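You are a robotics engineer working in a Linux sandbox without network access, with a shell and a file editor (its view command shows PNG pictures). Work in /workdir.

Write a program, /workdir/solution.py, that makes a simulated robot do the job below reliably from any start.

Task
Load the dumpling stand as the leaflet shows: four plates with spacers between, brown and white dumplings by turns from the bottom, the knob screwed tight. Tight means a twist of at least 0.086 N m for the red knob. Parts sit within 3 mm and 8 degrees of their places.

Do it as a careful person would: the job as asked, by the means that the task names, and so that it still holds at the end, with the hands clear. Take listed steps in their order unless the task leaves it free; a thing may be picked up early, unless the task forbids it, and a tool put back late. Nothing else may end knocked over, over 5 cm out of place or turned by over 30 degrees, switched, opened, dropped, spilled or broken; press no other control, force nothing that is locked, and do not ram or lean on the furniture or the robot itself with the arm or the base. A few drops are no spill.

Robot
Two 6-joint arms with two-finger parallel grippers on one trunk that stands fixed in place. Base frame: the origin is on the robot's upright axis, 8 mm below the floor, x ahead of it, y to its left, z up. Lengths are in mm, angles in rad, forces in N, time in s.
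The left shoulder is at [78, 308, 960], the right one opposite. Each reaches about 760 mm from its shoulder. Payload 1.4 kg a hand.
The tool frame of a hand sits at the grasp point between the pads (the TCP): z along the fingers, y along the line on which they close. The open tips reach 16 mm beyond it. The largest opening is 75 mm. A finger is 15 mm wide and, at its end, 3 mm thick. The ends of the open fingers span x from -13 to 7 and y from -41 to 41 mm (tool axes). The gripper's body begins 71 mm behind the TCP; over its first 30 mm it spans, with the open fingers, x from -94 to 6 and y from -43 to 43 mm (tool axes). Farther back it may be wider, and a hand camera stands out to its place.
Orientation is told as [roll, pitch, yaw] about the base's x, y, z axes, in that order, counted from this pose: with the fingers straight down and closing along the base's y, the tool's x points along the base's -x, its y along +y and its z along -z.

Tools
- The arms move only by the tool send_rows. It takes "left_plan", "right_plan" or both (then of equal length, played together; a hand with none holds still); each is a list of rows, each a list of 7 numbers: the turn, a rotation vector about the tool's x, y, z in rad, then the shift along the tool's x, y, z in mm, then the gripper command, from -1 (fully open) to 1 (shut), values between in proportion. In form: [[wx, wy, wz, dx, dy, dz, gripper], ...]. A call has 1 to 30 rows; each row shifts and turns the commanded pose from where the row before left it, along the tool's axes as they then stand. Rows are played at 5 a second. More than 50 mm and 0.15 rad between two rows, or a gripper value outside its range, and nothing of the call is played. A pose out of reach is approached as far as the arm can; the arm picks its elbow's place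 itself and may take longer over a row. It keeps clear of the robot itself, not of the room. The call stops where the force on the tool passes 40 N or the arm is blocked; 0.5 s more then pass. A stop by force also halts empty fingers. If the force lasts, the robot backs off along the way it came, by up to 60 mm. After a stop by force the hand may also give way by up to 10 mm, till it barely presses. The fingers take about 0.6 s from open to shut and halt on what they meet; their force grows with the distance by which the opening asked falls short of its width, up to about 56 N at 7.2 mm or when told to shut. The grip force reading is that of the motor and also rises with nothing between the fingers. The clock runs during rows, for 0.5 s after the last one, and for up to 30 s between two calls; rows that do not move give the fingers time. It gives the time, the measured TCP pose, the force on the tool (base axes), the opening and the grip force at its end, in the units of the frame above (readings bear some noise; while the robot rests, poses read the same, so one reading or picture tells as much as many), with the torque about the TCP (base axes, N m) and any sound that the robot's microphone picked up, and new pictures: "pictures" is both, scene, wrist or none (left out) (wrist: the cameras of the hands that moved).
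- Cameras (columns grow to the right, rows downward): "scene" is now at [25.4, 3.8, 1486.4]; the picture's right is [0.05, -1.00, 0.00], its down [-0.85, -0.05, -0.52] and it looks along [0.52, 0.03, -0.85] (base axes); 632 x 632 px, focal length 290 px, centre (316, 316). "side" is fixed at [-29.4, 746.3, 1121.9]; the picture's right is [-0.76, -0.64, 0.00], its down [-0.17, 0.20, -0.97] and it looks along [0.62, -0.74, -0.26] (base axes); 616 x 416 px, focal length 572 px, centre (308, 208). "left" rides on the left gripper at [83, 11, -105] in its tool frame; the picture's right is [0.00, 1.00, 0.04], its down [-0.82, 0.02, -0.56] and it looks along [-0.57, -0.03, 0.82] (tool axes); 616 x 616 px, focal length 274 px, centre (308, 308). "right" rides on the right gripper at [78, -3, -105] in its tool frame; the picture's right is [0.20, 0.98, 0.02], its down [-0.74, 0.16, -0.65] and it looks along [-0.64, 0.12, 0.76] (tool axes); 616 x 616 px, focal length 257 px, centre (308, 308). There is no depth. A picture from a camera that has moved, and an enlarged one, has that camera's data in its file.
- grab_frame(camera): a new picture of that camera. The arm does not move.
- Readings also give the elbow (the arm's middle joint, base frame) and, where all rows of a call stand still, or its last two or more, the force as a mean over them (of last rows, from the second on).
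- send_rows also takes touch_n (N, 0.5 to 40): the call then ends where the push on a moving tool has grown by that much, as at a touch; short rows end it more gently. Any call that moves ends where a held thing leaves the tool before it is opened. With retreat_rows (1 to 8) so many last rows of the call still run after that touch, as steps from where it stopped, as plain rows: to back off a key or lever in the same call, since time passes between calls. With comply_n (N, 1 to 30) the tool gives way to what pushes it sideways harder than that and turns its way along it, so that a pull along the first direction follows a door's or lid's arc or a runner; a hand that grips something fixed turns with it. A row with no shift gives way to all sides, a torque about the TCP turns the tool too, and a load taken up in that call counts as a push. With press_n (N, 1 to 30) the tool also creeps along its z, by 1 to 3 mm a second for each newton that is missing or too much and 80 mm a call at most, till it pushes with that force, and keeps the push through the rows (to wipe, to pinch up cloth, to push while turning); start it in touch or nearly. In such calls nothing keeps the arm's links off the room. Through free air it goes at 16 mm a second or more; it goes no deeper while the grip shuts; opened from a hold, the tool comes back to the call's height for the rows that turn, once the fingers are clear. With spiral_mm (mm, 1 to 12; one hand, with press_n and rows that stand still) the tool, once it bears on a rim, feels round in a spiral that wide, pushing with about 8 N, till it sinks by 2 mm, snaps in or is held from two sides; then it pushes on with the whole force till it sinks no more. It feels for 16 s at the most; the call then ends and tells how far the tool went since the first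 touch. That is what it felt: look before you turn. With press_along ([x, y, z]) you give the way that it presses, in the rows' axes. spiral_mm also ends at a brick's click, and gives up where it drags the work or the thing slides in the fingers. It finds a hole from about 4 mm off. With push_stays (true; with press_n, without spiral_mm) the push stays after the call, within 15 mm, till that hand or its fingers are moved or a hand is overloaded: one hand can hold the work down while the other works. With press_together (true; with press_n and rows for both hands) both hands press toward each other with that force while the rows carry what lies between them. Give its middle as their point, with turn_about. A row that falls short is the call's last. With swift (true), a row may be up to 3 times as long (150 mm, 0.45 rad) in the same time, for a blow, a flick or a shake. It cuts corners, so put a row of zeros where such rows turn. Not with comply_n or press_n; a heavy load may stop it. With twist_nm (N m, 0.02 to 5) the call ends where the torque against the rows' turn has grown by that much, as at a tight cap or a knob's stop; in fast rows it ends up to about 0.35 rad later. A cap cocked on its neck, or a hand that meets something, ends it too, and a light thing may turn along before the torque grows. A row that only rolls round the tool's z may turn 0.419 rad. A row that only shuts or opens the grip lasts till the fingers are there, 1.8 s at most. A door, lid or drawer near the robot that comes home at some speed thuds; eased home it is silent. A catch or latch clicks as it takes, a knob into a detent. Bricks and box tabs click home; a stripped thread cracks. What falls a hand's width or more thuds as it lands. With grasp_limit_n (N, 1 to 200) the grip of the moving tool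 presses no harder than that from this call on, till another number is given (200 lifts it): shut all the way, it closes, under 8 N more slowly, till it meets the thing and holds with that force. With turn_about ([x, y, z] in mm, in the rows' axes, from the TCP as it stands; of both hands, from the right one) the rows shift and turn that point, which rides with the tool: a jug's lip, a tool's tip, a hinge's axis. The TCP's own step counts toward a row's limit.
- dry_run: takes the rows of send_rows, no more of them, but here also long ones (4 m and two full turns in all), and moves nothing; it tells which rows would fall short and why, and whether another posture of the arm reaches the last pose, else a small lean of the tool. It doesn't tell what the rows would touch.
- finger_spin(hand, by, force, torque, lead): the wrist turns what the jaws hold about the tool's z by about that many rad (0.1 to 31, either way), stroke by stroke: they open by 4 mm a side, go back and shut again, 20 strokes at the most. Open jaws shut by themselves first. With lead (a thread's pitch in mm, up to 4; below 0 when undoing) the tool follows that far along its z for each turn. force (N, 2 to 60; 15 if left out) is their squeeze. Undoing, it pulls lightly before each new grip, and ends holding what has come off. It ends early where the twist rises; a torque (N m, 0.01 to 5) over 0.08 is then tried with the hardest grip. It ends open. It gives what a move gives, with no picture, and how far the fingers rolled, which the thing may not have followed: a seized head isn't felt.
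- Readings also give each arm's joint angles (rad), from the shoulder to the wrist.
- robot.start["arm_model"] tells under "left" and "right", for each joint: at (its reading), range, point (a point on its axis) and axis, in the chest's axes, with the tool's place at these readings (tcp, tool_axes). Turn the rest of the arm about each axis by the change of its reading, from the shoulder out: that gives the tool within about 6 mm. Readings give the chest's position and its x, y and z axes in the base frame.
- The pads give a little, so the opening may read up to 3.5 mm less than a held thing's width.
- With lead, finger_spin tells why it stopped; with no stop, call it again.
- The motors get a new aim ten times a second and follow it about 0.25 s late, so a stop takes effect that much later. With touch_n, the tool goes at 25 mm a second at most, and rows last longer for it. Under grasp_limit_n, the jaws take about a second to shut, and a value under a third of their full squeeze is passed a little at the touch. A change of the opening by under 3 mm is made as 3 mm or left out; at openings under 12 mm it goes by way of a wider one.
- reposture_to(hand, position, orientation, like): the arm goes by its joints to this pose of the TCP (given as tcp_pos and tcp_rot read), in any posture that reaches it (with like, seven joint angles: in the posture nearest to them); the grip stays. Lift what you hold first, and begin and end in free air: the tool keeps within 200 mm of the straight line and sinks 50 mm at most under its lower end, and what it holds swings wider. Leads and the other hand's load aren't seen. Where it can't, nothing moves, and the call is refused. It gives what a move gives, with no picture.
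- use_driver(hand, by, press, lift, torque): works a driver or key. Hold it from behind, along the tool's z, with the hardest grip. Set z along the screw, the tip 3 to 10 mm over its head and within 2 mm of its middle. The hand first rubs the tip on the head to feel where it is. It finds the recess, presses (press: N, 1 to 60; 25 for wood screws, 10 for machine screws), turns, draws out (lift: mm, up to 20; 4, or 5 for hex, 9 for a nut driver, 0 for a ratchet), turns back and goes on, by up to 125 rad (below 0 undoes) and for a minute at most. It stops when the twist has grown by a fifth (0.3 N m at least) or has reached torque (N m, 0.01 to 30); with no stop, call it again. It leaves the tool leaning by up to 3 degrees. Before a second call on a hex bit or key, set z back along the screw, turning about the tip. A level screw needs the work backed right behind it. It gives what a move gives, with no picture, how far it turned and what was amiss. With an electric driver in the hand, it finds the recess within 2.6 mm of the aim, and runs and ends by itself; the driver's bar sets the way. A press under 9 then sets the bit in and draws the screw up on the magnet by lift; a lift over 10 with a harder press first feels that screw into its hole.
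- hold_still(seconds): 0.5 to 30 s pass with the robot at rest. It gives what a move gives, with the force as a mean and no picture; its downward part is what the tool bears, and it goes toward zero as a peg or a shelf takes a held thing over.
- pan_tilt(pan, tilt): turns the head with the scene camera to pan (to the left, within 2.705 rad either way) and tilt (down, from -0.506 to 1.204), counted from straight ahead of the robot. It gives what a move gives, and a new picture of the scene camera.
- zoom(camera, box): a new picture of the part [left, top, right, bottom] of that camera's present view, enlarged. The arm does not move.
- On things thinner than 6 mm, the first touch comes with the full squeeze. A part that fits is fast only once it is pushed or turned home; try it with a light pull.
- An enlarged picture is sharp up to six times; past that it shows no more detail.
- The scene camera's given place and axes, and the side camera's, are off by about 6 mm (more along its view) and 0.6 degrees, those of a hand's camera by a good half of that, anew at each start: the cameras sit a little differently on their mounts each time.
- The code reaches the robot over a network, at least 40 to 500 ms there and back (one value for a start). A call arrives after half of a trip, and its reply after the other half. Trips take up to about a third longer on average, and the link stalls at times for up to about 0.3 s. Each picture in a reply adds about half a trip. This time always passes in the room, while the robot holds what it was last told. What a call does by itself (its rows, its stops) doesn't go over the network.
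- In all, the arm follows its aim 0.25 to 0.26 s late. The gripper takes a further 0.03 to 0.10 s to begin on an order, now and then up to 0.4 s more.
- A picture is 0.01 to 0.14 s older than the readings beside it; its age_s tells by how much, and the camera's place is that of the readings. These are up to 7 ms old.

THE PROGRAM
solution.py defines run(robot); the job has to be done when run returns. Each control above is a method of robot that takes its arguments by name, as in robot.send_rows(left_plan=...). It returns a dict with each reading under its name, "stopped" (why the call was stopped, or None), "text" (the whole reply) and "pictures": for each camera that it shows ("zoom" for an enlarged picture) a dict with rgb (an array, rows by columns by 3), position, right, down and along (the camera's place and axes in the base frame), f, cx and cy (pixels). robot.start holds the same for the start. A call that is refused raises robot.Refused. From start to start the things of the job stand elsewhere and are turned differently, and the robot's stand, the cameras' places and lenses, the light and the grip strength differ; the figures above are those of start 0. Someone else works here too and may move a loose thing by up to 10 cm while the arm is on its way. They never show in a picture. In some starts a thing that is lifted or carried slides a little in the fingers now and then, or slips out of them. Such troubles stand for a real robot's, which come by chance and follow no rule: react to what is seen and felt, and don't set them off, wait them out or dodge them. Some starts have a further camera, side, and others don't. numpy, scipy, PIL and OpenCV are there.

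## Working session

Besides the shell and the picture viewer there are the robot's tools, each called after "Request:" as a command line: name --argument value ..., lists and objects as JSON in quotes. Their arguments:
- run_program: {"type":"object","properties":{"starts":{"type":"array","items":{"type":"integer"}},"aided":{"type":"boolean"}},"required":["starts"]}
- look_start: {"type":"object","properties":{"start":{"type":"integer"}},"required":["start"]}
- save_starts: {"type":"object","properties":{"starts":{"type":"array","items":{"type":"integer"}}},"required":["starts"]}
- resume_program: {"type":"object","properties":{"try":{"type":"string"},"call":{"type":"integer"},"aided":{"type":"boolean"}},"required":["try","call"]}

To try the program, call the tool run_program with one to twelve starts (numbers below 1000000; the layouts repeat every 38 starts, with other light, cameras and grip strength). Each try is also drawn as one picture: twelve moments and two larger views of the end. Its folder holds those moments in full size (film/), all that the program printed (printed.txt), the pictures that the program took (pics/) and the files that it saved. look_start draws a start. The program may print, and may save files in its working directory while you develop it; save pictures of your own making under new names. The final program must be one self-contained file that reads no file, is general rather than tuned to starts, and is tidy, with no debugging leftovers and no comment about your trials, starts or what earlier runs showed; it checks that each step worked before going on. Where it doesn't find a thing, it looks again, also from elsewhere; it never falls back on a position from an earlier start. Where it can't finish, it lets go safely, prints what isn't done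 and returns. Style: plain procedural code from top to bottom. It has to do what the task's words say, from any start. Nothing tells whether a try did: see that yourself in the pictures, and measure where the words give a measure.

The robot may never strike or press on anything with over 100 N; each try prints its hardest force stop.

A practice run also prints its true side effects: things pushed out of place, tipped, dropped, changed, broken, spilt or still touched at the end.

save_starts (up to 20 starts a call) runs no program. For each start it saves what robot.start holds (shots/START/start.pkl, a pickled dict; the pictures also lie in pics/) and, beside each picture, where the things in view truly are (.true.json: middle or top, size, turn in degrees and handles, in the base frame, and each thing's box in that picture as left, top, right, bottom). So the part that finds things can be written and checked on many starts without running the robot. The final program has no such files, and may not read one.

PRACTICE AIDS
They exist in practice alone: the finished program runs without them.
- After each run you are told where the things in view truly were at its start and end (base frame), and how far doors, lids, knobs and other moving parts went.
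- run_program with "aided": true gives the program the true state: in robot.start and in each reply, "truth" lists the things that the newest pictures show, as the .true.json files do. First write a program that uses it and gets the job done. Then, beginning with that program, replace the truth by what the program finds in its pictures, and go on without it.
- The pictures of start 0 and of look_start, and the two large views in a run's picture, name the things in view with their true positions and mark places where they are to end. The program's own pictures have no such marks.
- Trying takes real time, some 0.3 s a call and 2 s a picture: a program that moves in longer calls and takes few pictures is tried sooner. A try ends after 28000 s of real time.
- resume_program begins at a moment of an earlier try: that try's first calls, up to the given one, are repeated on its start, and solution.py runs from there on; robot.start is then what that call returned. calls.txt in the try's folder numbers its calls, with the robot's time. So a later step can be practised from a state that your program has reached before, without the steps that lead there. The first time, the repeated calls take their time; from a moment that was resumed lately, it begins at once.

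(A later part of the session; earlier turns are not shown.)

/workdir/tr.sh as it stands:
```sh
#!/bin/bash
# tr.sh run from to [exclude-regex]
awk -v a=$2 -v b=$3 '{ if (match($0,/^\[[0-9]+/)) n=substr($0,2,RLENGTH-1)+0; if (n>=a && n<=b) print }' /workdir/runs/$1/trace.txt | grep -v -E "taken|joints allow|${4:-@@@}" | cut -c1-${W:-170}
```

```bash
cd /workdir && cat src/1_geometry.py; cat src/9_dev.py
```

```text
"""Loads the dumpling stand: plate, three dumplings and spacer, tier by tier, then screws the knob on.

Cameras, arms and parts are nodes of one model with a common covariance. Every picture refines it by
fitting the parts' outlines, which also calibrates the arms. Lengths are in mm, angles in rad.
"""
import contextlib
import itertools

import cv2
import numpy as np
from scipy.spatial import ConvexHull, cKDTree
from scipy.spatial.transform import Rotation

DEG = np.pi / 180
SIDE = {'left': 1, 'right': -1}
OTHER = {'left': 'right', 'right': 'left'}
RNG = np.random.default_rng(0)
norm = np.linalg.norm
inv = np.linalg.inv


# ---------------------------------------------------------------- poses and kinematics

JOINT_AXES = (2, 1, 1, 1, 2, 0)
LINKS = ((20, 0, 0), (0, 0, 264), (245, 0, 60), (74, 0, 0), (0, 0, 0), (166.3, 0, -44))
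JOINT_LIMITS = np.array([1.7, 1.5, 3.05, 1.536, 1.536, 2.06])
GEAR_PLAY = .0035
DOWN = np.diag([-1., 1, -1, 1])


def motion(v):
    """The pose given by a shift and a rotation vector."""
    T = np.eye(4)
    T[:3, :3] = cv2.Rodrigues(np.array(v[3:6], float))[0]
    T[:3, 3] = v[:3]
    return T


def vector(T):
    return np.r_[T[:3, 3], cv2.Rodrigues(T[:3, :3].copy())[0].ravel()]


def shift(x, y, z):
    return np.array([[1, 0, 0, x], [0, 1, 0, y], [0, 0, 1, z], [0, 0, 0, 1.]])


def turn(axis, angle):
    T = np.eye(4)
    i, j = (axis + 1) % 3, (axis + 2) % 3
    T[i, i] = T[j, j] = np.cos(angle)
    T[j, i] = np.sin(angle)
    T[i, j] = -T[j, i]
    return T


def apply(T, points):
    return np.asarray(points) @ T[:3, :3].T + T[:3, 3]


def adjoint(T):
    x, y, z = T[:3, 3]
    A = np.zeros((6, 6))
    A[:3, :3] = A[3:, 3:] = T[:3, :3]
    A[:3, 3:] = np.array([[0, -z, y], [z, 0, -x], [-y, x, 0]]) @ T[:3, :3]
    return A


def wrap(angle, period=2 * np.pi):
    return (angle + period / 2) % period - period / 2


def bearing(v):
    return np.arctan2(v[1], v[0])


def lean_of(T):
    return np.arccos(np.clip(T[2, 2], -1, 1))


def raised(T, height):
    return shift(0, 0, height) @ T


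def attitude(heading, tilt):
    """A hand whose fingers close level and are tilted from straight down toward the heading."""
    return turn(2, heading) @ turn(1, -tilt) @ DOWN


def between(A, B, step, angle=0.12):
    """Poses along the straight way from A to B, without A."""
    v = vector(inv(A) @ B)
    n = int(max(norm(v[:3]) / step, norm(v[3:]) / angle)) + 1
    return [A @ motion(v * k / n) for k in range(1, n + 1)]


def arm_base(side):
    return shift(60, 300 * SIDE[side], 960)


def chain(q):
    """The frames of the six joints and of the tool, in the arm's base."""
    T = np.eye(4)
    frames = []
    for axis, angle, link in zip(JOINT_AXES, q - [0, 0, np.pi / 2, 0, 0, 0], LINKS):
        frames.append(T @ turn(axis, angle))
        T = frames[-1] @ shift(*link)
    return frames + [T @ turn(1, np.pi / 2)]


def jacobian(frames):
    back = inv(frames[6])
    return np.array([adjoint(back @ F)[:, 3 + axis] for F, axis in zip(frames, JOINT_AXES)]).T


def solve(T):
    """The joint angles for a tool pose in the arm's base, and how far the arm is from full stretch."""
    wrist = apply(T, [-44, 0, -166.3])
    swing = bearing(wrist)
    R = turn(2, -swing) @ T
    yaw = np.arcsin(np.clip(R[1, 2], -1, 1))
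    pitch = np.arctan2(-R[0, 2], -R[2, 2]) + np.pi / 2
    rest = turn(2, -yaw) @ turn(1, -pitch) @ R
    roll = np.arctan2(rest[2, 1], rest[1, 1])
    out, up = norm(wrist[:2]) - 20 - 74 * np.cos(pitch), wrist[2] + 74 * np.sin(pitch)
    upper, fore, span = 264, np.hypot(245, 60), np.hypot(out, up)
    bend = np.arccos(np.clip((span ** 2 - upper ** 2 - fore ** 2) / (2 * upper * fore), -1, 1))
    shoulder = np.arctan2(out, up) - np.arctan2(fore * np.sin(bend), upper + fore * np.cos(bend))
    elbow = bend + np.arctan2(60, 245)
    nod = pitch + np.pi / 2 - shoulder - elbow
    return np.array([swing, shoulder, elbow, nod, yaw, roll]), (upper + fore - span) / 120


def agility(q):
    """How far the arm is from the singular postures of its elbow and wrist, from 0 to 1."""
    return np.sin(q[2] - np.arctan2(60, 245)) * np.cos(q[4])


def gravity_torques(frames):
    torques = np.zeros(6)
    origins = np.array([F[:3, 3] for F in frames[:6]])
    axes = np.array([F[:3, axis] for F, axis in zip(frames, JOINT_AXES)])
    for joint, mass, centre in ((1, 1.3, (0, 0, 132)), (2, .95, (122, 0, 30)), (3, .83, (70, 0, 30)),
                                (5, .6, (81, 0, 0))):
        lever = apply(frames[joint], centre) - origins
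        torques[:joint + 1] += (9.81e-3 * mass * (lever[:, 0] * axes[:, 1] - lever[:, 1] * axes[:, 0]))[:joint + 1]
    return torques


# ---------------------------------------------------------------- shapes at full size

ROD_TOP, COLLAR_TOP, WELL_RING, WELL_FLOOR, TRAY_FLOOR, TRAY_RIM = 195, 15.6, 40, 2.8, 4, 14
HEIGHT = {'stand': ROD_TOP, 'plate': 24, 'spacer': 22, 'knob': 42.2, 'dumpling': 36.6}
RADIUS = {'stand': 56.5, 'plate': 69, 'spacer': 9, 'knob': 15.5, 'dumpling': 18}
MIDDLE = {'stand': 6, 'plate': 11, 'spacer': 11, 'knob': 23, 'dumpling': 14}
ROUGHNESS = {'stand': .15, 'plate': .2, 'spacer': .15, 'knob': .45, 'dumpling': .55}
WELLS = [turn(2, k * 120 * DEG) @ shift(WELL_RING, 0, 0) for k in range(3)]

# Turned profiles as (radius, height, mark). A ring marked 1 shows as a silhouette, 2 as a ridge, 3 as a groove.
BUN = [(0, 0, 0), (13, 0, 1), (16.1, 3.1, 1), (17.8, 8.3, 1), (18, 14.5, 1), (15.5, 20.7, 1), (10.5, 27, 1),
       (4.4, 32.1, 1), (1.4, 36.6, 1), (0, 36.6, 0)]
PROFILES = {
    'stand': [((0, 0, 0), [(0, 0, 0), (56.5, 0, 1), (56.5, 6.3, 2), (13, 8.5, 3), (11.1, 15.6, 2), (4, 15.6, 0),
                           (4, 191, 1), (2, 195, 1), (0, 195, 0)])],
    'plate': [((0, 0, 0), [(0, 10, 0), (69, 10, 0), (69, 11, 2), (9, 11, 0), (9, 23.7, 2), (4.6, 24, 2),
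                           (4.6, 23.9, 0)])]
    + [(well[:3, 3], [(26, 11, 0), (24, 11, 2), (15, WELL_FLOOR, 3), (0, WELL_FLOOR, 0)]) for well in WELLS],
    'spacer': [((0, 0, 0), [(0, 0, 0), (9, .3, 1), (9, 21.7, 2), (4.6, 22, 2), (4.6, 21.9, 0)])],
    'knob': [((0, 0, 0), [(0, 0, 0), (11, 0, 1), (11, 23, 0), (15.5, 26, 1), (15.5, 38.7, 1), (12.2, 42.2, 1),
                          (0, 42.2, 0)])],
    'dumpling': [((0, 0, 0), BUN)],
}


def rings(profile):
    """Points on circles round the z axis."""
    return np.array([(r * np.cos(a), r * np.sin(a), z) for r, z, *_ in profile
                     for a in np.linspace(0, 2 * np.pi, int(8 + r / 2), endpoint=False)])


def solid(points):
    """A convex body: its corners, its face planes and a ball round it."""
    points = np.array(points, float)
    hull = ConvexHull(points)
    centre = (points.min(0) + points.max(0)) / 2
    return {'corners': points[hull.vertices], 'planes': np.unique(hull.equations.round(3), axis=0),
            'centre': centre, 'reach': norm(points - centre, axis=1).max()}


def box(xs, ys, zs):
    return solid(list(itertools.product(xs, ys, zs)))


def cylinder(r, low, high):
    return solid(rings([(r, low), (r, high)]))


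SOLIDS = {
    'stand': [cylinder(56.5, 0, 6.3), cylinder(11.5, 0, COLLAR_TOP), cylinder(4, 0, 193)],
    'plate': [cylinder(69, 9.5, 11), cylinder(9, 0, 24)]
    + [solid(apply(well, rings([(16, 2), (24, 10)]))) for well in WELLS],
    'spacer': [cylinder(9, 0, 22)],
    'knob': [cylinder(11, 0, 26), solid(rings([(11, 23), (15.5, 26), (15.5, 38.7), (12.2, 42.2)]))],
    'dumpling': [solid(rings([(13, 0), (18, 7), (17.5, 17), (1, 36.6)]))],
}
SKINS = {
    'stand': rings([(56.5, 6.3), (35, 7), (12, COLLAR_TOP)] + [(4, z) for z in range(27, ROD_TOP + 1, 8)]),
    'plate': np.vstack([rings([(69, 11), (9, 18), (9, 24)])] + [apply(well, rings([(24, 11)])) for well in WELLS]),
    'spacer': rings([(9, 8), (9, 15), (9, 22)]),
    'knob': rings([(11, 0), (11, 12), (15.5, 26), (15.5, 38.7), (12, 42.2)]),
    'dumpling': rings(BUN[1:-1]),
}

# The hand in the tool frame. A finger is given as (x, z, thickness).
FINGER = [(7, 16, 3), (-5, 16, 3), (7, -50, 27), (7, -65, 27), (-91, -50, 25), (-93, -65, 27)]
HAND = [box((-93, 6), (-45, 45), (-65, -90)), box((-75, -13), (-31, 31), (-90, -200)),
        box((-20, 80), (-12, 12), (-110, -130))]
WRIST = box((-30, 104), (-36, 36), (-30, 75))
FOREARM = box((0, 245), (-36, 36), (25, 95))


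import pickle, sys, os, traceback, time, copy
np.set_printoptions(precision=2, suppress=True, linewidth=250)
DEV = {'n': 0, 'fits': [], 'log': [], 'out': None, 't': 0, 'last': {}}
RESUME = None
def say(*a):
    if DEV['out'] is None: DEV['out'] = open('trace.txt', 'w')
    print(f"[{DEV['n']} {DEV['t']:.0f}s]", *[f'{x:.2f}' if isinstance(x, float) else x for x in a], file=DEV['out'], flush=True)
def nm(p): return (p['colour'] if p['kind'] == 'dumpling' else p['kind'])[:2] + str([i for i, x in enumerate(PARTS) if x is p][0])
def caller():
    f = sys._getframe(2); o = []
    while f and f.f_code.co_name not in ('run', 'load', 'persist'): o.append(f.f_code.co_name); f = f.f_back
    return '<'.join([n for n in o[1:] if n != 'look'][:2])
def state(): return (dict(MODEL, views={k: dict(v, rgb=np.zeros(v['rgb'].shape[:2] + (0,))) for k, v in MODEL['views'].items()}), NODES, PARTS, LOADED, ARMS, CAMERAS, DEV['n'])
def restore(fn):
    m, n, p, l, a, c, DEV['n'] = pickle.load(open(fn, 'rb')); MODEL.update(m); NODES[:] = n; PARTS[:] = p; LOADED[:] = l; ARMS.update(a); CAMERAS.update(c)
def trace(what, *a):
    if what == 'fit': DEV['fits'].append(a)
    elif what == 'look':
        pic = a[0]; name = [k for k, v in CAMERAS.items() if v is pic['camera']][0]; im = pic['rgb'].copy(); F = [t for t in DEV['fits'] if t[0] is pic]; DEV['fits'] = []
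        for t in F:
            ok = t[3] >= .55 and t[4] <= 30
            for u in t[2][::2]: cv2.circle(im, tuple(int(v) for v in np.clip((u - .5) * 16, -1e5, 1e5)), 8, (0, 255, 255) if ok else (255, 0, 255), -1, cv2.LINE_AA, 4)
        k = 1 if name == 'scene' else -1
        cv2.imwrite(f"o{pic.get('n', 0):04d}.jpg", im[::k, ::k, ::-1], [1, 88])
        say('look', name, caller(), f"s={MODEL['scale']:.3f}", len(F), ' '.join(f"{nm(t[1])}{'*' * (t[1]['state'] == 'held')}:{t[3]:.2f}/{t[4]:.0f}" + ('(%.1f %.1f %.1f|%.1f %.1f)' % (*t[7][:3], norm(t[7][3:5]) / DEG, t[7][5] / DEG) if t[1]['state'] == 'held' or t[4] > 8 else '') for t in F if t[1]['state'] == 'held' or t[3] < .55 or t[4] > 8))
    elif what == 'drive': say('  drive', a[0], a[1], a[2].astype(int), (a[3] * 1e3).round(1), 'F', DEV['last'].get(a[0] + '_ft_force'), 'gap', DEV['last'].get(a[0] + '_finger_gap'))
    elif what == 'settle': say(' settle', caller(), *a)
    elif what == 'plan': b = a[1]; say('PLAN', float(a[0]), *([nm(b[0]), middle(b[0]).round(), b[1], np.degrees(b[2:4]).round(), b[4]['point'].round(), b[4].get('lean', '')] if b else []))
    elif what == 'axis':
        if DEV['n'] > 8 or a[2] > a[1]: say('axis', nm(a[0]), float(a[1]), float(a[2]), round(lean_of(a[3]) / DEG), round(bearing(a[3][:3, 2]) / DEG), middle(a[0]).round())
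    elif what == 'note': say('NOTE', *a)
    elif what == 'seek': DEV['fits'] = []; say('seek', nm(a[0]), np.array(a[1]) if len(a[1]) < 20 else (np.argmax(a[1]), np.sort(a[1])[-4:]))
    elif what == 'candidate':
        if a[2] and (DEV['n'] > 8 or a[0]['state'] != 'loose' or lean_of(a[0]['pose']) > .3): say('FOUND' if a[0]['state'] == 'loose' else 'cand', nm(a[0]), float(a[1]), middle(a[0]).round(), 'lean', lean_of(a[0]['pose']) / DEG, *[float(t[3]) for t in DEV['fits'][-1:]])
        DEV['fits'] = []
    elif what == 'step': say('STEP', *a, [(nm(p), round(float(p['doubts']), 1)) for p in known_parts() if p['doubts'] > .9]); pickle.dump(state(), open(f"c{DEV['n']:04d}.pkl", 'wb'))
class Proxy:
    def __init__(s, robot): s.r = robot; s.start = robot.start; s.Refused = robot.Refused; s.truth = {}; s.keep('start', {}, robot.start)
    def keep(s, name, kw, r):
        for p in (r.get('pictures') or {}).values(): p['n'] = DEV['n']
        DEV['log'].append((name, kw, {k: ({c: {a: b for a, b in p.items() if a != 'rgb'} for c, p in v.items()} if k == 'pictures' else v) for k, v in r.items()}))
        if 'time_s' in r: DEV['t'] = r['time_s']; DEV['last'] = r
        extra = [l for l in r['text'].split('\n') if l and not l.startswith(('left_', 'right_', 'time_s', 'chest', 'head')) and 'times; it has' not in l and l != 'taken' and 'joints allow' not in l]
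        if extra and name != 'start': say('TEXT', name, extra)
        for i, t in enumerate(r.get('truth') or []):
            v = (*t['centre'], t.get('tilt'), t.get('yaw')); old = s.truth.setdefault(t['name'], set())
            if v not in old and name != 'start' and (DEV['n'] > 30 or t['name'] == 'stand foot'): say('TRUTH', t['name'], v)
            old.add(v)
    def __getattr__(s, name):
        def call(**kw):
            r = getattr(s.r, name)(**kw); DEV['n'] += 1; s.keep(name, kw, r); return r
        return call
_run = run
def run(robot):
    try:
        if RESUME: MODEL['vacant'] = []; restore(RESUME); robot = Proxy(robot); load(robot); withdraw(robot)
        else: _run(Proxy(robot))
    except BaseException: say(traceback.format_exc()); print(traceback.format_exc().splitlines()[-1])
    finally: pickle.dump(DEV['log'], open('log.pkl', 'wb')); say('END', len(LOADED), 'cpu', time.process_time())
```

```bash
cd /workdir && cat src/2_model.py; cp -r src src_v7
```

```text
# ---------------------------------------------------------------- the model of arms, cameras and parts

UNKNOWNS = 215
MODEL = {'used': 1, 'scale': .96, 'cov': np.zeros((UNKNOWNS, UNKNOWNS))}
NODES, PARTS, LOADED, ARMS, CAMERAS = [], [], [], {}, {}

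# An arm's unknowns: joint offsets, sag under gravity, gear play, and a rest that changes with the posture.
ARM_MEAN = np.r_[np.zeros(6), .0008, .0005, .007, .007, GEAR_PLAY, 0, np.zeros(6)]
ARM_REST = np.array([.002, .001, .001, .002, .003, .003])
ARM_SIGMA = np.r_[.012, .012, .006, .01, .05, .05, .001, .001, .004, .004, .0015, .003, ARM_REST]


def new_node(size=6, **fields):
    node = dict(fields, at=slice(MODEL['used'], MODEL['used'] + size))
    MODEL['used'] += size
    NODES.append(node)
    return node


def loosen(node, sigma):
    MODEL['cov'][node['at'], node['at']] += np.diag(np.square(sigma))


def attach(node, parent, pose, sigma):
    """Puts a node on a parent, with an uncertainty of its own."""
    node.update(on=parent, pose=pose)
    MODEL['cov'][node['at']] = 0
    MODEL['cov'][:, node['at']] = 0
    loosen(node, sigma)
    return node


def error_basis(arm, q):
    torques = gravity_torques(chain(q))
    one = np.eye(6)
    return np.c_[one, np.diag(torques)[:, 1:5], one[0] * arm['play'], one[4] * np.tanh(torques[4] / .05), one]


def where(node):
    """A node's true pose in the base frame."""
    return np.eye(4) if node is None else where(node['on']) @ node['pose']


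def sensitivity(node):
    """How a node moves, in its own axes, with each unknown."""
    if node is None:
        return np.zeros((6, UNKNOWNS))
    J = adjoint(inv(node['pose'])) @ sensitivity(node['on'])
    J[:, node['at']] = jacobian(node['frames']) @ node['basis'] if 'errors' in node else np.eye(6)
    return J


def pose_arm(arm):
    arm['frames'] = chain(arm['q'] + arm['basis'] @ arm['errors'])
    arm['pose'] = arm['frames'][6]


def absorb(G, prior, information, step):
    """Takes in a fit: G maps the unknowns to its variables, which moved by step from their prior."""
    gain = MODEL['cov'] @ G.T
    change = gain @ np.linalg.solve(prior, step)
    cov = MODEL['cov'] - gain @ np.linalg.solve(np.eye(len(G)) + information @ prior, information) @ gain.T
    MODEL['cov'] = (cov + cov.T) / 2
    MODEL['scale'] += change[0]
    for node in NODES:
        if 'errors' in node:
            node['errors'] += change[node['at']]
            pose_arm(node)
        else:
            node['pose'] = node['pose'] @ motion(change[node['at']])


def read_tool(reply, side):
    T = shift(*reply[side + '_tcp_pos'])
    T[:3, :3] = Rotation.from_euler('xyz', reply[side + '_tcp_rot']).as_matrix()
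    return T @ DOWN


def read_camera(picture):
    T = shift(*picture['position'])
    T[:3, :3] = Rotation.from_matrix(np.c_[picture['right'], picture['down'], picture['along']]).as_matrix()
    return T


def read_joints(reply, side):
    """The joint angles, sharpened by the finer reading of the tool's place."""
    j, s = reply[side + '_joint angles'], SIDE[side]
    q = np.array([-s * j[0], j[1], j[3], j[4], s * (j[5] - np.pi / 2), -s * j[6]])
    frames = chain(q)
    weight = np.repeat([.01, 1], 3)
    J = weight[:, None] * jacobian(frames)
    miss = weight * vector(inv(arm_base(side) @ frames[6]) @ read_tool(reply, side))
    return q + np.linalg.solve(np.eye(6) + J.T @ J, J.T @ miss)


def take_readings(reply):
    for side, arm in ARMS.items():
        q = read_joints(reply, side)
        play = np.clip(arm['play'] - (q[0] - arm['q'][0]) / GEAR_PLAY, -1, 1)
        keep = np.exp(-norm(q - arm['q']) / .8 - np.eye(6)[0] * abs(play - arm['play']) / 15)
        rest = slice(arm['at'].stop - 6, arm['at'].stop)
        MODEL['cov'][rest] *= keep[:, None]
        MODEL['cov'][:, rest] *= keep
        MODEL['cov'][rest, rest] += np.diag((1 - keep ** 2) * ARM_REST ** 2)
        arm['errors'][-6:] *= keep
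        arm.update(q=q, play=play, posture=list(reply[side + '_joint angles']), gap=reply[side + '_finger_gap'],
                   squeeze=reply[side + '_gripper_force'])
        arm['basis'] = error_basis(arm, q)
        pose_arm(arm)
    return reply


def build_model(reply):
    MODEL['cov'][0, 0] = .04 ** 2
    MODEL['board'] = attach(new_node(), None, shift(0, 0, 746), [0, 0, 15, 0, 0, 0])
    for side in SIDE:
        base = attach(new_node(), None, arm_base(side), [6, 6, 6, .012, .015, 0])
        q = read_joints(reply, side)
        arm = new_node(len(ARM_MEAN), side=side, errors=ARM_MEAN.copy(), q=q, play=0, grip=-1,
                       aim=read_tool(reply, side), sag=np.zeros(6), friction=FRICTION)
        ARMS[side] = attach(arm, base, np.eye(4), ARM_SIGMA)
        mount = inv(read_tool(reply, side)) @ read_camera(reply['pictures'][side])
        CAMERAS[side] = attach(new_node(), arm, mount, np.repeat([2.5, .004], 3))
    CAMERAS['scene'] = attach(new_node(), None, read_camera(reply['pictures']['scene']), np.zeros(6))
    for kind, colour, count in (('plate', 'steel', 4), ('stand', 'steel', 1), ('dumpling', 'brown', 6),
                                ('dumpling', 'white', 6), ('knob', 'red', 1), ('spacer', 'black', 3)):
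        for _ in range(count):
            PARTS.append(new_node(kind=kind, colour=colour, state='missing', on=None, pose=np.eye(4),
                                  doubts=0, redone=0))
    MODEL.update(stand=parts(kind='stand')[0], views=reply['pictures'], tray=np.zeros((0, 3)), vacant=[], troubles=0)
    take_readings(reply)


def parts(**wanted):
    return [part for part in PARTS if all(part[key] == value for key, value in wanted.items())]


def known_parts():
    return [part for part in PARTS if part['state'] != 'missing']


def sized(T):
    """A part's pose, made to take points of the full-size shape."""
    return T @ np.diag([MODEL['scale']] * 3 + [1])


def middle(part):
    return apply(sized(where(part)), [0, 0, MIDDLE[part['kind']]])


def on_rod(height):
    return apply(sized(where(MODEL['stand'])), [0, 0, height])


def tiers():
    return [part for part in LOADED if part['kind'] == 'plate']


def load_of(plate):
    return [part for part in LOADED if part['on'] is plate]


def threaded(kind):
    """The parts that were let go on the rod and are not yet known to sit well."""
    return [part for part in parts(kind=kind, state='loose') if part['on'] is MODEL['stand']]


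def held(side):
    return parts(state='held', side=side)


def carries_stand(side):
    return any(part is MODEL['stand'] for part in held(side))


def arm_solids(side, gap):
    """The bodies of an arm, each with the number of the frame that carries it."""
    fingers = [solid([(x, sign * (gap / 2 + y), z) for x, z, thick in FINGER for y in (0, thick)])
               for sign in (1, -1)]
    camera = solid(apply(CAMERAS[side]['pose'], list(itertools.product((-12, 12), (-12, 12), (-26, -1)))))
    return [(6, body) for body in fingers + HAND + [camera]] + [(3, WRIST), (2, FOREARM)]
```

```bash
cd /workdir && W=170 ./tr.sh 054_start25 1267 1800 "drive|look|settle|axis|seek|cand" | head -90
```

```text
[1267 1801s] NOTE placed True 0.85 3.33 0.32 
[1267 1801s] STEP 19 knob red []
[1269 1804s] PLAN -inf
[1269 1804s] PLAN 24.38 kn17 [ 259. -169.  776.] left [-127.   57.] [ 481. -219.  937.] 0.00
[1269 1804s] PLAN 29.49 kn17 [ 362. -339.  780.] right [-47.  45.] [ 481. -219.  937.] 0.00
[1269 1804s] PLAN 26.63 kn17 [358.   2. 776.] left [-45.  57.] [ 481. -219.  937.] 0.00
[1269 1804s] PLAN 26.95 kn17 [ 293. -319.  780.] right [-75.  45.] [ 481. -219.  937.] 0.00
[1269 1804s] PLAN -inf
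[1269 1804s] PLAN 24.38 kn17 [ 259. -169.  776.] left [-127.   57.] [ 481. -219.  937.] 0.00
[1269 1804s] PLAN 29.49 kn17 [ 362. -339.  780.] right [-47.  45.] [ 481. -219.  937.] 0.00
[1269 1804s] PLAN 26.63 kn17 [358.   2. 776.] left [-45.  57.] [ 481. -219.  937.] 0.00
[1269 1804s] PLAN 26.95 kn17 [ 293. -319.  780.] right [-75.  45.] [ 481. -219.  937.] 0.00
[1269 1804s] PLAN 11.14 kn17 [ 259. -169.  767.] right [283. -25.] [ 362. -339.  757.] -1.57
[1278 1822s] NOTE gap 29.40 30.41 28.40
[1295 1850s] FOUND kn17 0.48 [ 368. -335.  768.] lean 81.81 0.98
[1299 1867s] PLAN -inf
[1299 1867s] PLAN 29.49 kn17 [ 362. -339.  780.] right [-47.  45.] [ 481. -219.  937.] 0.00
[1299 1867s] PLAN 30.50 kn17 [ 431. -352.  780.] right [-8. 45.] [ 481. -219.  937.] 0.00
[1299 1867s] PLAN 30.50 kn17 [ 419. -422.  780.] right [-19.  45.] [ 481. -219.  937.] 0.00
[1299 1867s] PLAN 29.49 kn17 [ 352. -408.  780.] right [-60.  45.] [ 481. -219.  937.] 0.00
[1299 1867s] PLAN -inf
[1299 1867s] PLAN 29.49 kn17 [ 362. -339.  780.] right [-47.  45.] [ 481. -219.  937.] 0.00
[1299 1867s] PLAN 30.50 kn17 [ 431. -352.  780.] right [-8. 45.] [ 481. -219.  937.] 0.00
[1299 1867s] PLAN 30.50 kn17 [ 419. -422.  780.] right [-19.  45.] [ 481. -219.  937.] 0.00
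[1299 1867s] PLAN 29.49 kn17 [ 352. -408.  780.] right [-60.  45.] [ 481. -219.  937.] 0.00
[1299 1867s] PLAN 22.42 kn17 [ 368. -335.  768.] right [352. -15.] [ 362. -339.  757.] -1.57
[1307 1882s] NOTE gap 28.50 30.41 28.30
[1324 1907s] FOUND kn17 0.53 [ 369. -341.  769.] lean 81.90 0.98
[1328 1924s] PLAN -inf
[1328 1924s] PLAN 29.49 kn17 [ 362. -339.  780.] right [-47.  45.] [ 481. -219.  937.] 0.00
[1328 1924s] PLAN 30.50 kn17 [ 431. -352.  780.] right [-8. 45.] [ 481. -219.  937.] 0.00
[1328 1924s] PLAN 30.50 kn17 [ 419. -422.  780.] right [-19.  45.] [ 481. -219.  937.] 0.00
[1328 1924s] PLAN 29.49 kn17 [ 352. -408.  780.] right [-60.  45.] [ 481. -219.  937.] 0.00
[1328 1924s] PLAN -inf
[1328 1924s] PLAN 29.49 kn17 [ 362. -339.  780.] right [-47.  45.] [ 481. -219.  937.] 0.00
[1328 1924s] PLAN 30.50 kn17 [ 431. -352.  780.] right [-8. 45.] [ 481. -219.  937.] 0.00
[1328 1924s] PLAN 30.50 kn17 [ 419. -422.  780.] right [-19.  45.] [ 481. -219.  937.] 0.00
[1328 1924s] PLAN 29.49 kn17 [ 352. -408.  780.] right [-60.  45.] [ 481. -219.  937.] 0.00
[1328 1924s] PLAN 22.83 kn17 [ 369. -341.  769.] right [354. -25.] [ 362. -339.  757.] -1.57
[1336 1939s] NOTE gap 28.50 30.41 28.10
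[1353 1965s] FOUND kn17 0.53 [ 370. -340.  768.] lean 81.73 0.97
[1357 1981s] PLAN -inf
[1357 1981s] PLAN 29.49 kn17 [ 362. -339.  780.] right [-47.  45.] [ 481. -219.  937.] 0.00
[1357 1981s] PLAN 30.50 kn17 [ 431. -352.  780.] right [-8. 45.] [ 481. -219.  937.] 0.00
[1357 1981s] PLAN 30.50 kn17 [ 419. -422.  780.] right [-19.  45.] [ 481. -219.  937.] 0.00
[1357 1981s] PLAN 29.49 kn17 [ 352. -408.  780.] right [-60.  45.] [ 481. -219.  937.] 0.00
[1357 1981s] PLAN -inf
[1357 1981s] PLAN 29.49 kn17 [ 362. -339.  780.] right [-47.  45.] [ 481. -219.  937.] 0.00
[1357 1981s] PLAN 30.50 kn17 [ 431. -352.  780.] right [-8. 45.] [ 481. -219.  937.] 0.00
[1357 1981s] PLAN 30.50 kn17 [ 419. -422.  780.] right [-19.  45.] [ 481. -219.  937.] 0.00
[1357 1981s] PLAN 29.49 kn17 [ 352. -408.  780.] right [-60.  45.] [ 481. -219.  937.] 0.00
[1357 1981s] PLAN 22.72 kn17 [ 370. -340.  768.] right [354. -15.] [ 362. -339.  757.] -1.57
[1365 1996s] NOTE gap 28.80 30.41 27.30
[1382 2022s] FOUND kn17 0.55 [ 368. -340.  768.] lean 81.96 0.99
[1386 2038s] PLAN -inf
[1386 2038s] PLAN 29.49 kn17 [ 362. -339.  780.] right [-47.  45.] [ 481. -219.  937.] 0.00
[1386 2038s] PLAN 30.50 kn17 [ 431. -352.  780.] right [-8. 45.] [ 481. -219.  937.] 0.00
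[1386 2038s] PLAN 30.50 kn17 [ 419. -422.  780.] right [-19.  45.] [ 481. -219.  937.] 0.00
[1386 2038s] PLAN 29.49 kn17 [ 352. -408.  780.] right [-60.  45.] [ 481. -219.  937.] 0.00
[1386 2038s] PLAN -inf
[1386 2038s] PLAN 29.49 kn17 [ 362. -339.  780.] right [-47.  45.] [ 481. -219.  937.] 0.00
[1386 2038s] PLAN 30.50 kn17 [ 431. -352.  780.] right [-8. 45.] [ 481. -219.  937.] 0.00
[1386 2038s] PLAN 30.50 kn17 [ 419. -422.  780.] right [-19.  45.] [ 481. -219.  937.] 0.00
[1386 2038s] PLAN 29.49 kn17 [ 352. -408.  780.] right [-60.  45.] [ 481. -219.  937.] 0.00
[1386 2038s] PLAN 22.34 kn17 [ 368. -340.  768.] right [354. -15.] [ 362. -339.  757.] -1.57
[1394 2054s] NOTE gap 28.50 30.41 27.60
[1411 2080s] FOUND kn17 0.53 [ 368. -340.  768.] lean 81.90 0.99
[1411 2080s] NOTE TROUBLE no knob can be brought to the stand 
[1411 2080s] STEP 19 knob red []
[1424 2103s] PLAN -inf
[1424 2103s] PLAN 29.49 kn17 [ 362. -339.  780.] right [-47.  45.] [ 481. -218.  937.] 0.00
[1424 2103s] PLAN 30.50 kn17 [ 431. -352.  780.] right [-8. 45.] [ 481. -218.  937.] 0.00
[1424 2103s] PLAN 30.50 kn17 [ 419. -422.  780.] right [-19.  45.] [ 481. -218.  937.] 0.00
[1424 2103s] PLAN 29.49 kn17 [ 352. -408.  780.] right [-60.  45.] [ 481. -218.  937.] 0.00
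[1424 2103s] PLAN -inf
[1424 2103s] PLAN 29.49 kn17 [ 362. -339.  780.] right [-47.  45.] [ 481. -218.  937.] 0.00
[1424 2103s] PLAN 30.50 kn17 [ 431. -352.  780.] right [-8. 45.] [ 481. -218.  937.] 0.00
[1424 2103s] PLAN 30.50 kn17 [ 419. -422.  780.] right [-19.  45.] [ 481. -218.  937.] 0.00
[1424 2103s] PLAN 29.49 kn17 [ 352. -408.  780.] right [-60.  45.] [ 481. -218.  937.] 0.00
[1424 2103s] PLAN 22.29 kn17 [ 368. -340.  768.] right [354. -25.] [ 362. -339.  757.] -1.57
[1432 2119s] NOTE gap 28.50 30.41 27.60
[1449 2145s] FOUND kn17 0.51 [ 370. -341.  768.] lean 81.82 0.99
[1453 2162s] PLAN -inf
[1453 2162s] PLAN 29.49 kn17 [ 362. -339.  780.] right [-47.  45.] [ 481. -218.  937.] 0.00
[1453 2162s] PLAN 30.50 kn17 [ 431. -352.  780.] right [-8. 45.] [ 481. -218.  937.] 0.00
[1453 2162s] PLAN 30.50 kn17 [ 419. -422.  780.] right [-19.  45.] [ 481. -218.  937.] 0.00
[1453 2162s] PLAN 29.49 kn17 [ 352. -408.  780.] right [-60.  45.] [ 481. -218.  937.] 0.00
[1453 2162s] PLAN -inf
[1453 2162s] PLAN 29.49 kn17 [ 362. -339.  780.] right [-47.  45.] [ 481. -218.  937.] 0.00
[1453 2162s] PLAN 30.50 kn17 [ 431. -352.  780.] right [-8. 45.] [ 481. -218.  937.] 0.00
```

```bash
cd /workdir && W=200 ./tr.sh 054_start25 1540 1900 "drive|look|settle|axis|seek|cand|937|knob turned|gap" | head -60
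```

```text
[1543 2341s] PLAN -inf
[1543 2341s] PLAN -inf
[1543 2341s] PLAN 22.79 kn17 [ 367. -340.  769.] right [354. -15.] [ 362. -339.  757.] -1.57
[1569 2383s] FOUND kn17 0.55 [ 367. -340.  768.] lean 81.63 0.98
[1569 2383s] NOTE TROUBLE no knob can be brought to the stand 
[1569 2383s] STEP 19 knob red []
[1582 2405s] PLAN -inf
[1582 2405s] PLAN -inf
[1582 2405s] PLAN 26.92 kn17 [ 367. -340.  768.] right [354. -25.] [ 431. -352.  757.] -1.57
[1608 2448s] FOUND kn17 0.49 [ 438. -355.  767.] lean 81.48 0.95
[1623 2481s] NOTE hold 6.53 [110.97   0.  ] tilt 36.03
[1634 2499s] TRUTH stand foot (479.0, -216.0, 848.0, 0, 70.0)
[1634 2499s] TRUTH steamer plate (478.0, -216.0, 918.0, 0, 103.0)
[1634 2499s] TRUTH brown dumpling (516.0, -206.0, 882.0, 0, 15.0)
[1634 2499s] TRUTH brown dumpling (468.0, -253.0, 882.0, 0, -19.0)
[1634 2499s] TRUTH black spacer (479.0, -216.0, 805.0, 0, -148.0)
[1634 2499s] TRUTH white dumpling (517.0, -207.0, 927.0, 0, 44.0)
[1634 2499s] TRUTH white dumpling (466.0, -254.0, 927.0, 0, 48.0)
[1634 2499s] TRUTH black spacer (479.0, -216.0, 850.0, 0, 89.0)
[1634 2499s] TRUTH brown dumpling (465.0, -254.0, 792.0, 0, -106.0)
[1634 2499s] TRUTH brown dumpling (452.0, -187.0, 882.0, 0, -148.0)
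[1634 2499s] TRUTH black spacer (479.0, -215.0, 895.0, 0, -105.0)
[1634 2499s] NOTE dip -10.38 [ 0.16 -0.31]
[1635 2500s] TRUTH stand foot (478.0, -216.0, 848.0, 0, 70.0)
[1635 2500s] TRUTH brown dumpling (515.0, -206.0, 881.0, 0, 15.0)
[1635 2500s] TRUTH brown dumpling (467.0, -254.0, 882.0, 0, -19.0)
[1635 2500s] TRUTH white dumpling (516.0, -208.0, 927.0, 0, 44.0)
[1635 2500s] TRUTH black spacer (478.0, -216.0, 895.0, 0, -105.0)
[1636 2502s] TRUTH brown dumpling (467.0, -254.0, 881.0, 0, -19.0)
[1636 2502s] TRUTH white dumpling (466.0, -255.0, 926.0, 0, 48.0)
[1637 2504s] TEXT send_rows ['right hand out of reach, approached as far as the arm can: row 7 (row 7: joint 4 at its end (1 is at the shoulder); short by 6.0 mm and 0.0 rad)']
[1637 2504s] NOTE TROUBLE the right arm fell short of its aim 
[1637 2504s] STEP 19 knob red []
[1642 2509s] TEXT send_rows ['right hand out of reach, approached as far as the arm can: row 3 (row 3: joint 4 at its end (1 is at the shoulder); short by 6.0 mm and 0.0 rad)']
[1642 2509s] NOTE TROUBLE the right arm fell short of its aim 
[1642 2509s] STEP 19 knob red []
[1645 2512s] TEXT send_rows ['right hand out of reach, approached as far as the arm can: row 3 (row 3: joint 4 at its end (1 is at the shoulder); short by 5.0 mm and 0.0 rad)']
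[1645 2512s] NOTE TROUBLE the right arm fell short of its aim 
[1645 2512s] STEP 19 knob red []
[1648 2515s] TEXT send_rows ['right hand out of reach, approached as far as the arm can: row 3 (row 3: joint 4 at its end (1 is at the shoulder); short by 5.0 mm and 0.0 rad)']
[1648 2515s] NOTE TROUBLE the right arm fell short of its aim 
[1648 2515s] STEP 19 knob red []
[1651 2518s] TEXT send_rows ['right hand out of reach, approached as far as the arm can: row 3 (row 3: joint 4 at its end (1 is at the shoulder); short by 5.0 mm and 0.0 rad)']
[1651 2518s] NOTE TROUBLE the right arm fell short of its aim 
[1651 2518s] STEP 19 knob red []
[1664 2546s] NOTE strokes right 50.00 [ 75.98 -54.02]
[1677 2569s] STEP 20 0 []
[1692 2595s] STEP 20 1 []
[1705 2618s] STEP 20 2 []
[1706 2622s] TRUTH white dumpling (465.0, -255.0, 927.0, 0, 48.0)
[1718 2642s] STEP 20 3 []
[1731 2665s] STEP 20 4 []
[1734 2674s] TRUTH white dumpling (516.0, -208.0, 927.0, 0, 43.0)
[1744 2689s] STEP 20 5 []
[1747 2697s] TRUTH white dumpling (465.0, -254.0, 927.0, 0, 48.0)
[1757 2712s] STEP 20 6 []
[1762 2722s] TRUTH steamer plate (479.0, -217.0, 782.0, 0, -20.0)
[1762 2722s] TRUTH white dumpling (517.0, -208.0, 927.0, 0, 43.0)
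[1770 2735s] STEP 20 7 []
[1785 2761s] STEP 20 8 []
```

```bash
cd /workdir && grep -n -E "kn17|red knob|TROUBLE" runs/054_start25/trace.txt | grep -v -E "look|PLAN" | head -12 | cut -c1-170; ls runs/054_start25 | grep -v -E "^o|^c[0-9]" ; cat runs/054_start25/printed.txt | head
```

```text
17:[8 11s] FOUND kn17 0.55 [ 259. -169.  767.] lean 80.02 0.99
1381:[1295 1850s] FOUND kn17 0.48 [ 368. -335.  768.] lean 81.81 0.98
1420:[1324 1907s] FOUND kn17 0.53 [ 369. -341.  769.] lean 81.90 0.98
1459:[1353 1965s] FOUND kn17 0.53 [ 370. -340.  768.] lean 81.73 0.97
1498:[1382 2022s] FOUND kn17 0.55 [ 368. -340.  768.] lean 81.96 0.99
1537:[1411 2080s] FOUND kn17 0.53 [ 368. -340.  768.] lean 81.90 0.99
1538:[1411 2080s] NOTE TROUBLE no knob can be brought to the stand 
1583:[1449 2145s] FOUND kn17 0.51 [ 370. -341.  768.] lean 81.82 0.99
1624:[1480 2205s] FOUND kn17 0.53 [ 368. -340.  768.] lean 81.87 0.98
1664:[1510 2265s] FOUND kn17 0.53 [ 367. -341.  768.] lean 82.04 0.99
1703:[1539 2324s] FOUND kn17 0.53 [ 367. -340.  769.] lean 81.99 0.99
1743:[1569 2383s] FOUND kn17 0.55 [ 367. -340.  768.] lean 81.63 0.98
calls.txt
film
film.png
log.pkl
pics
printed.txt
solution.py
trace.txt
```

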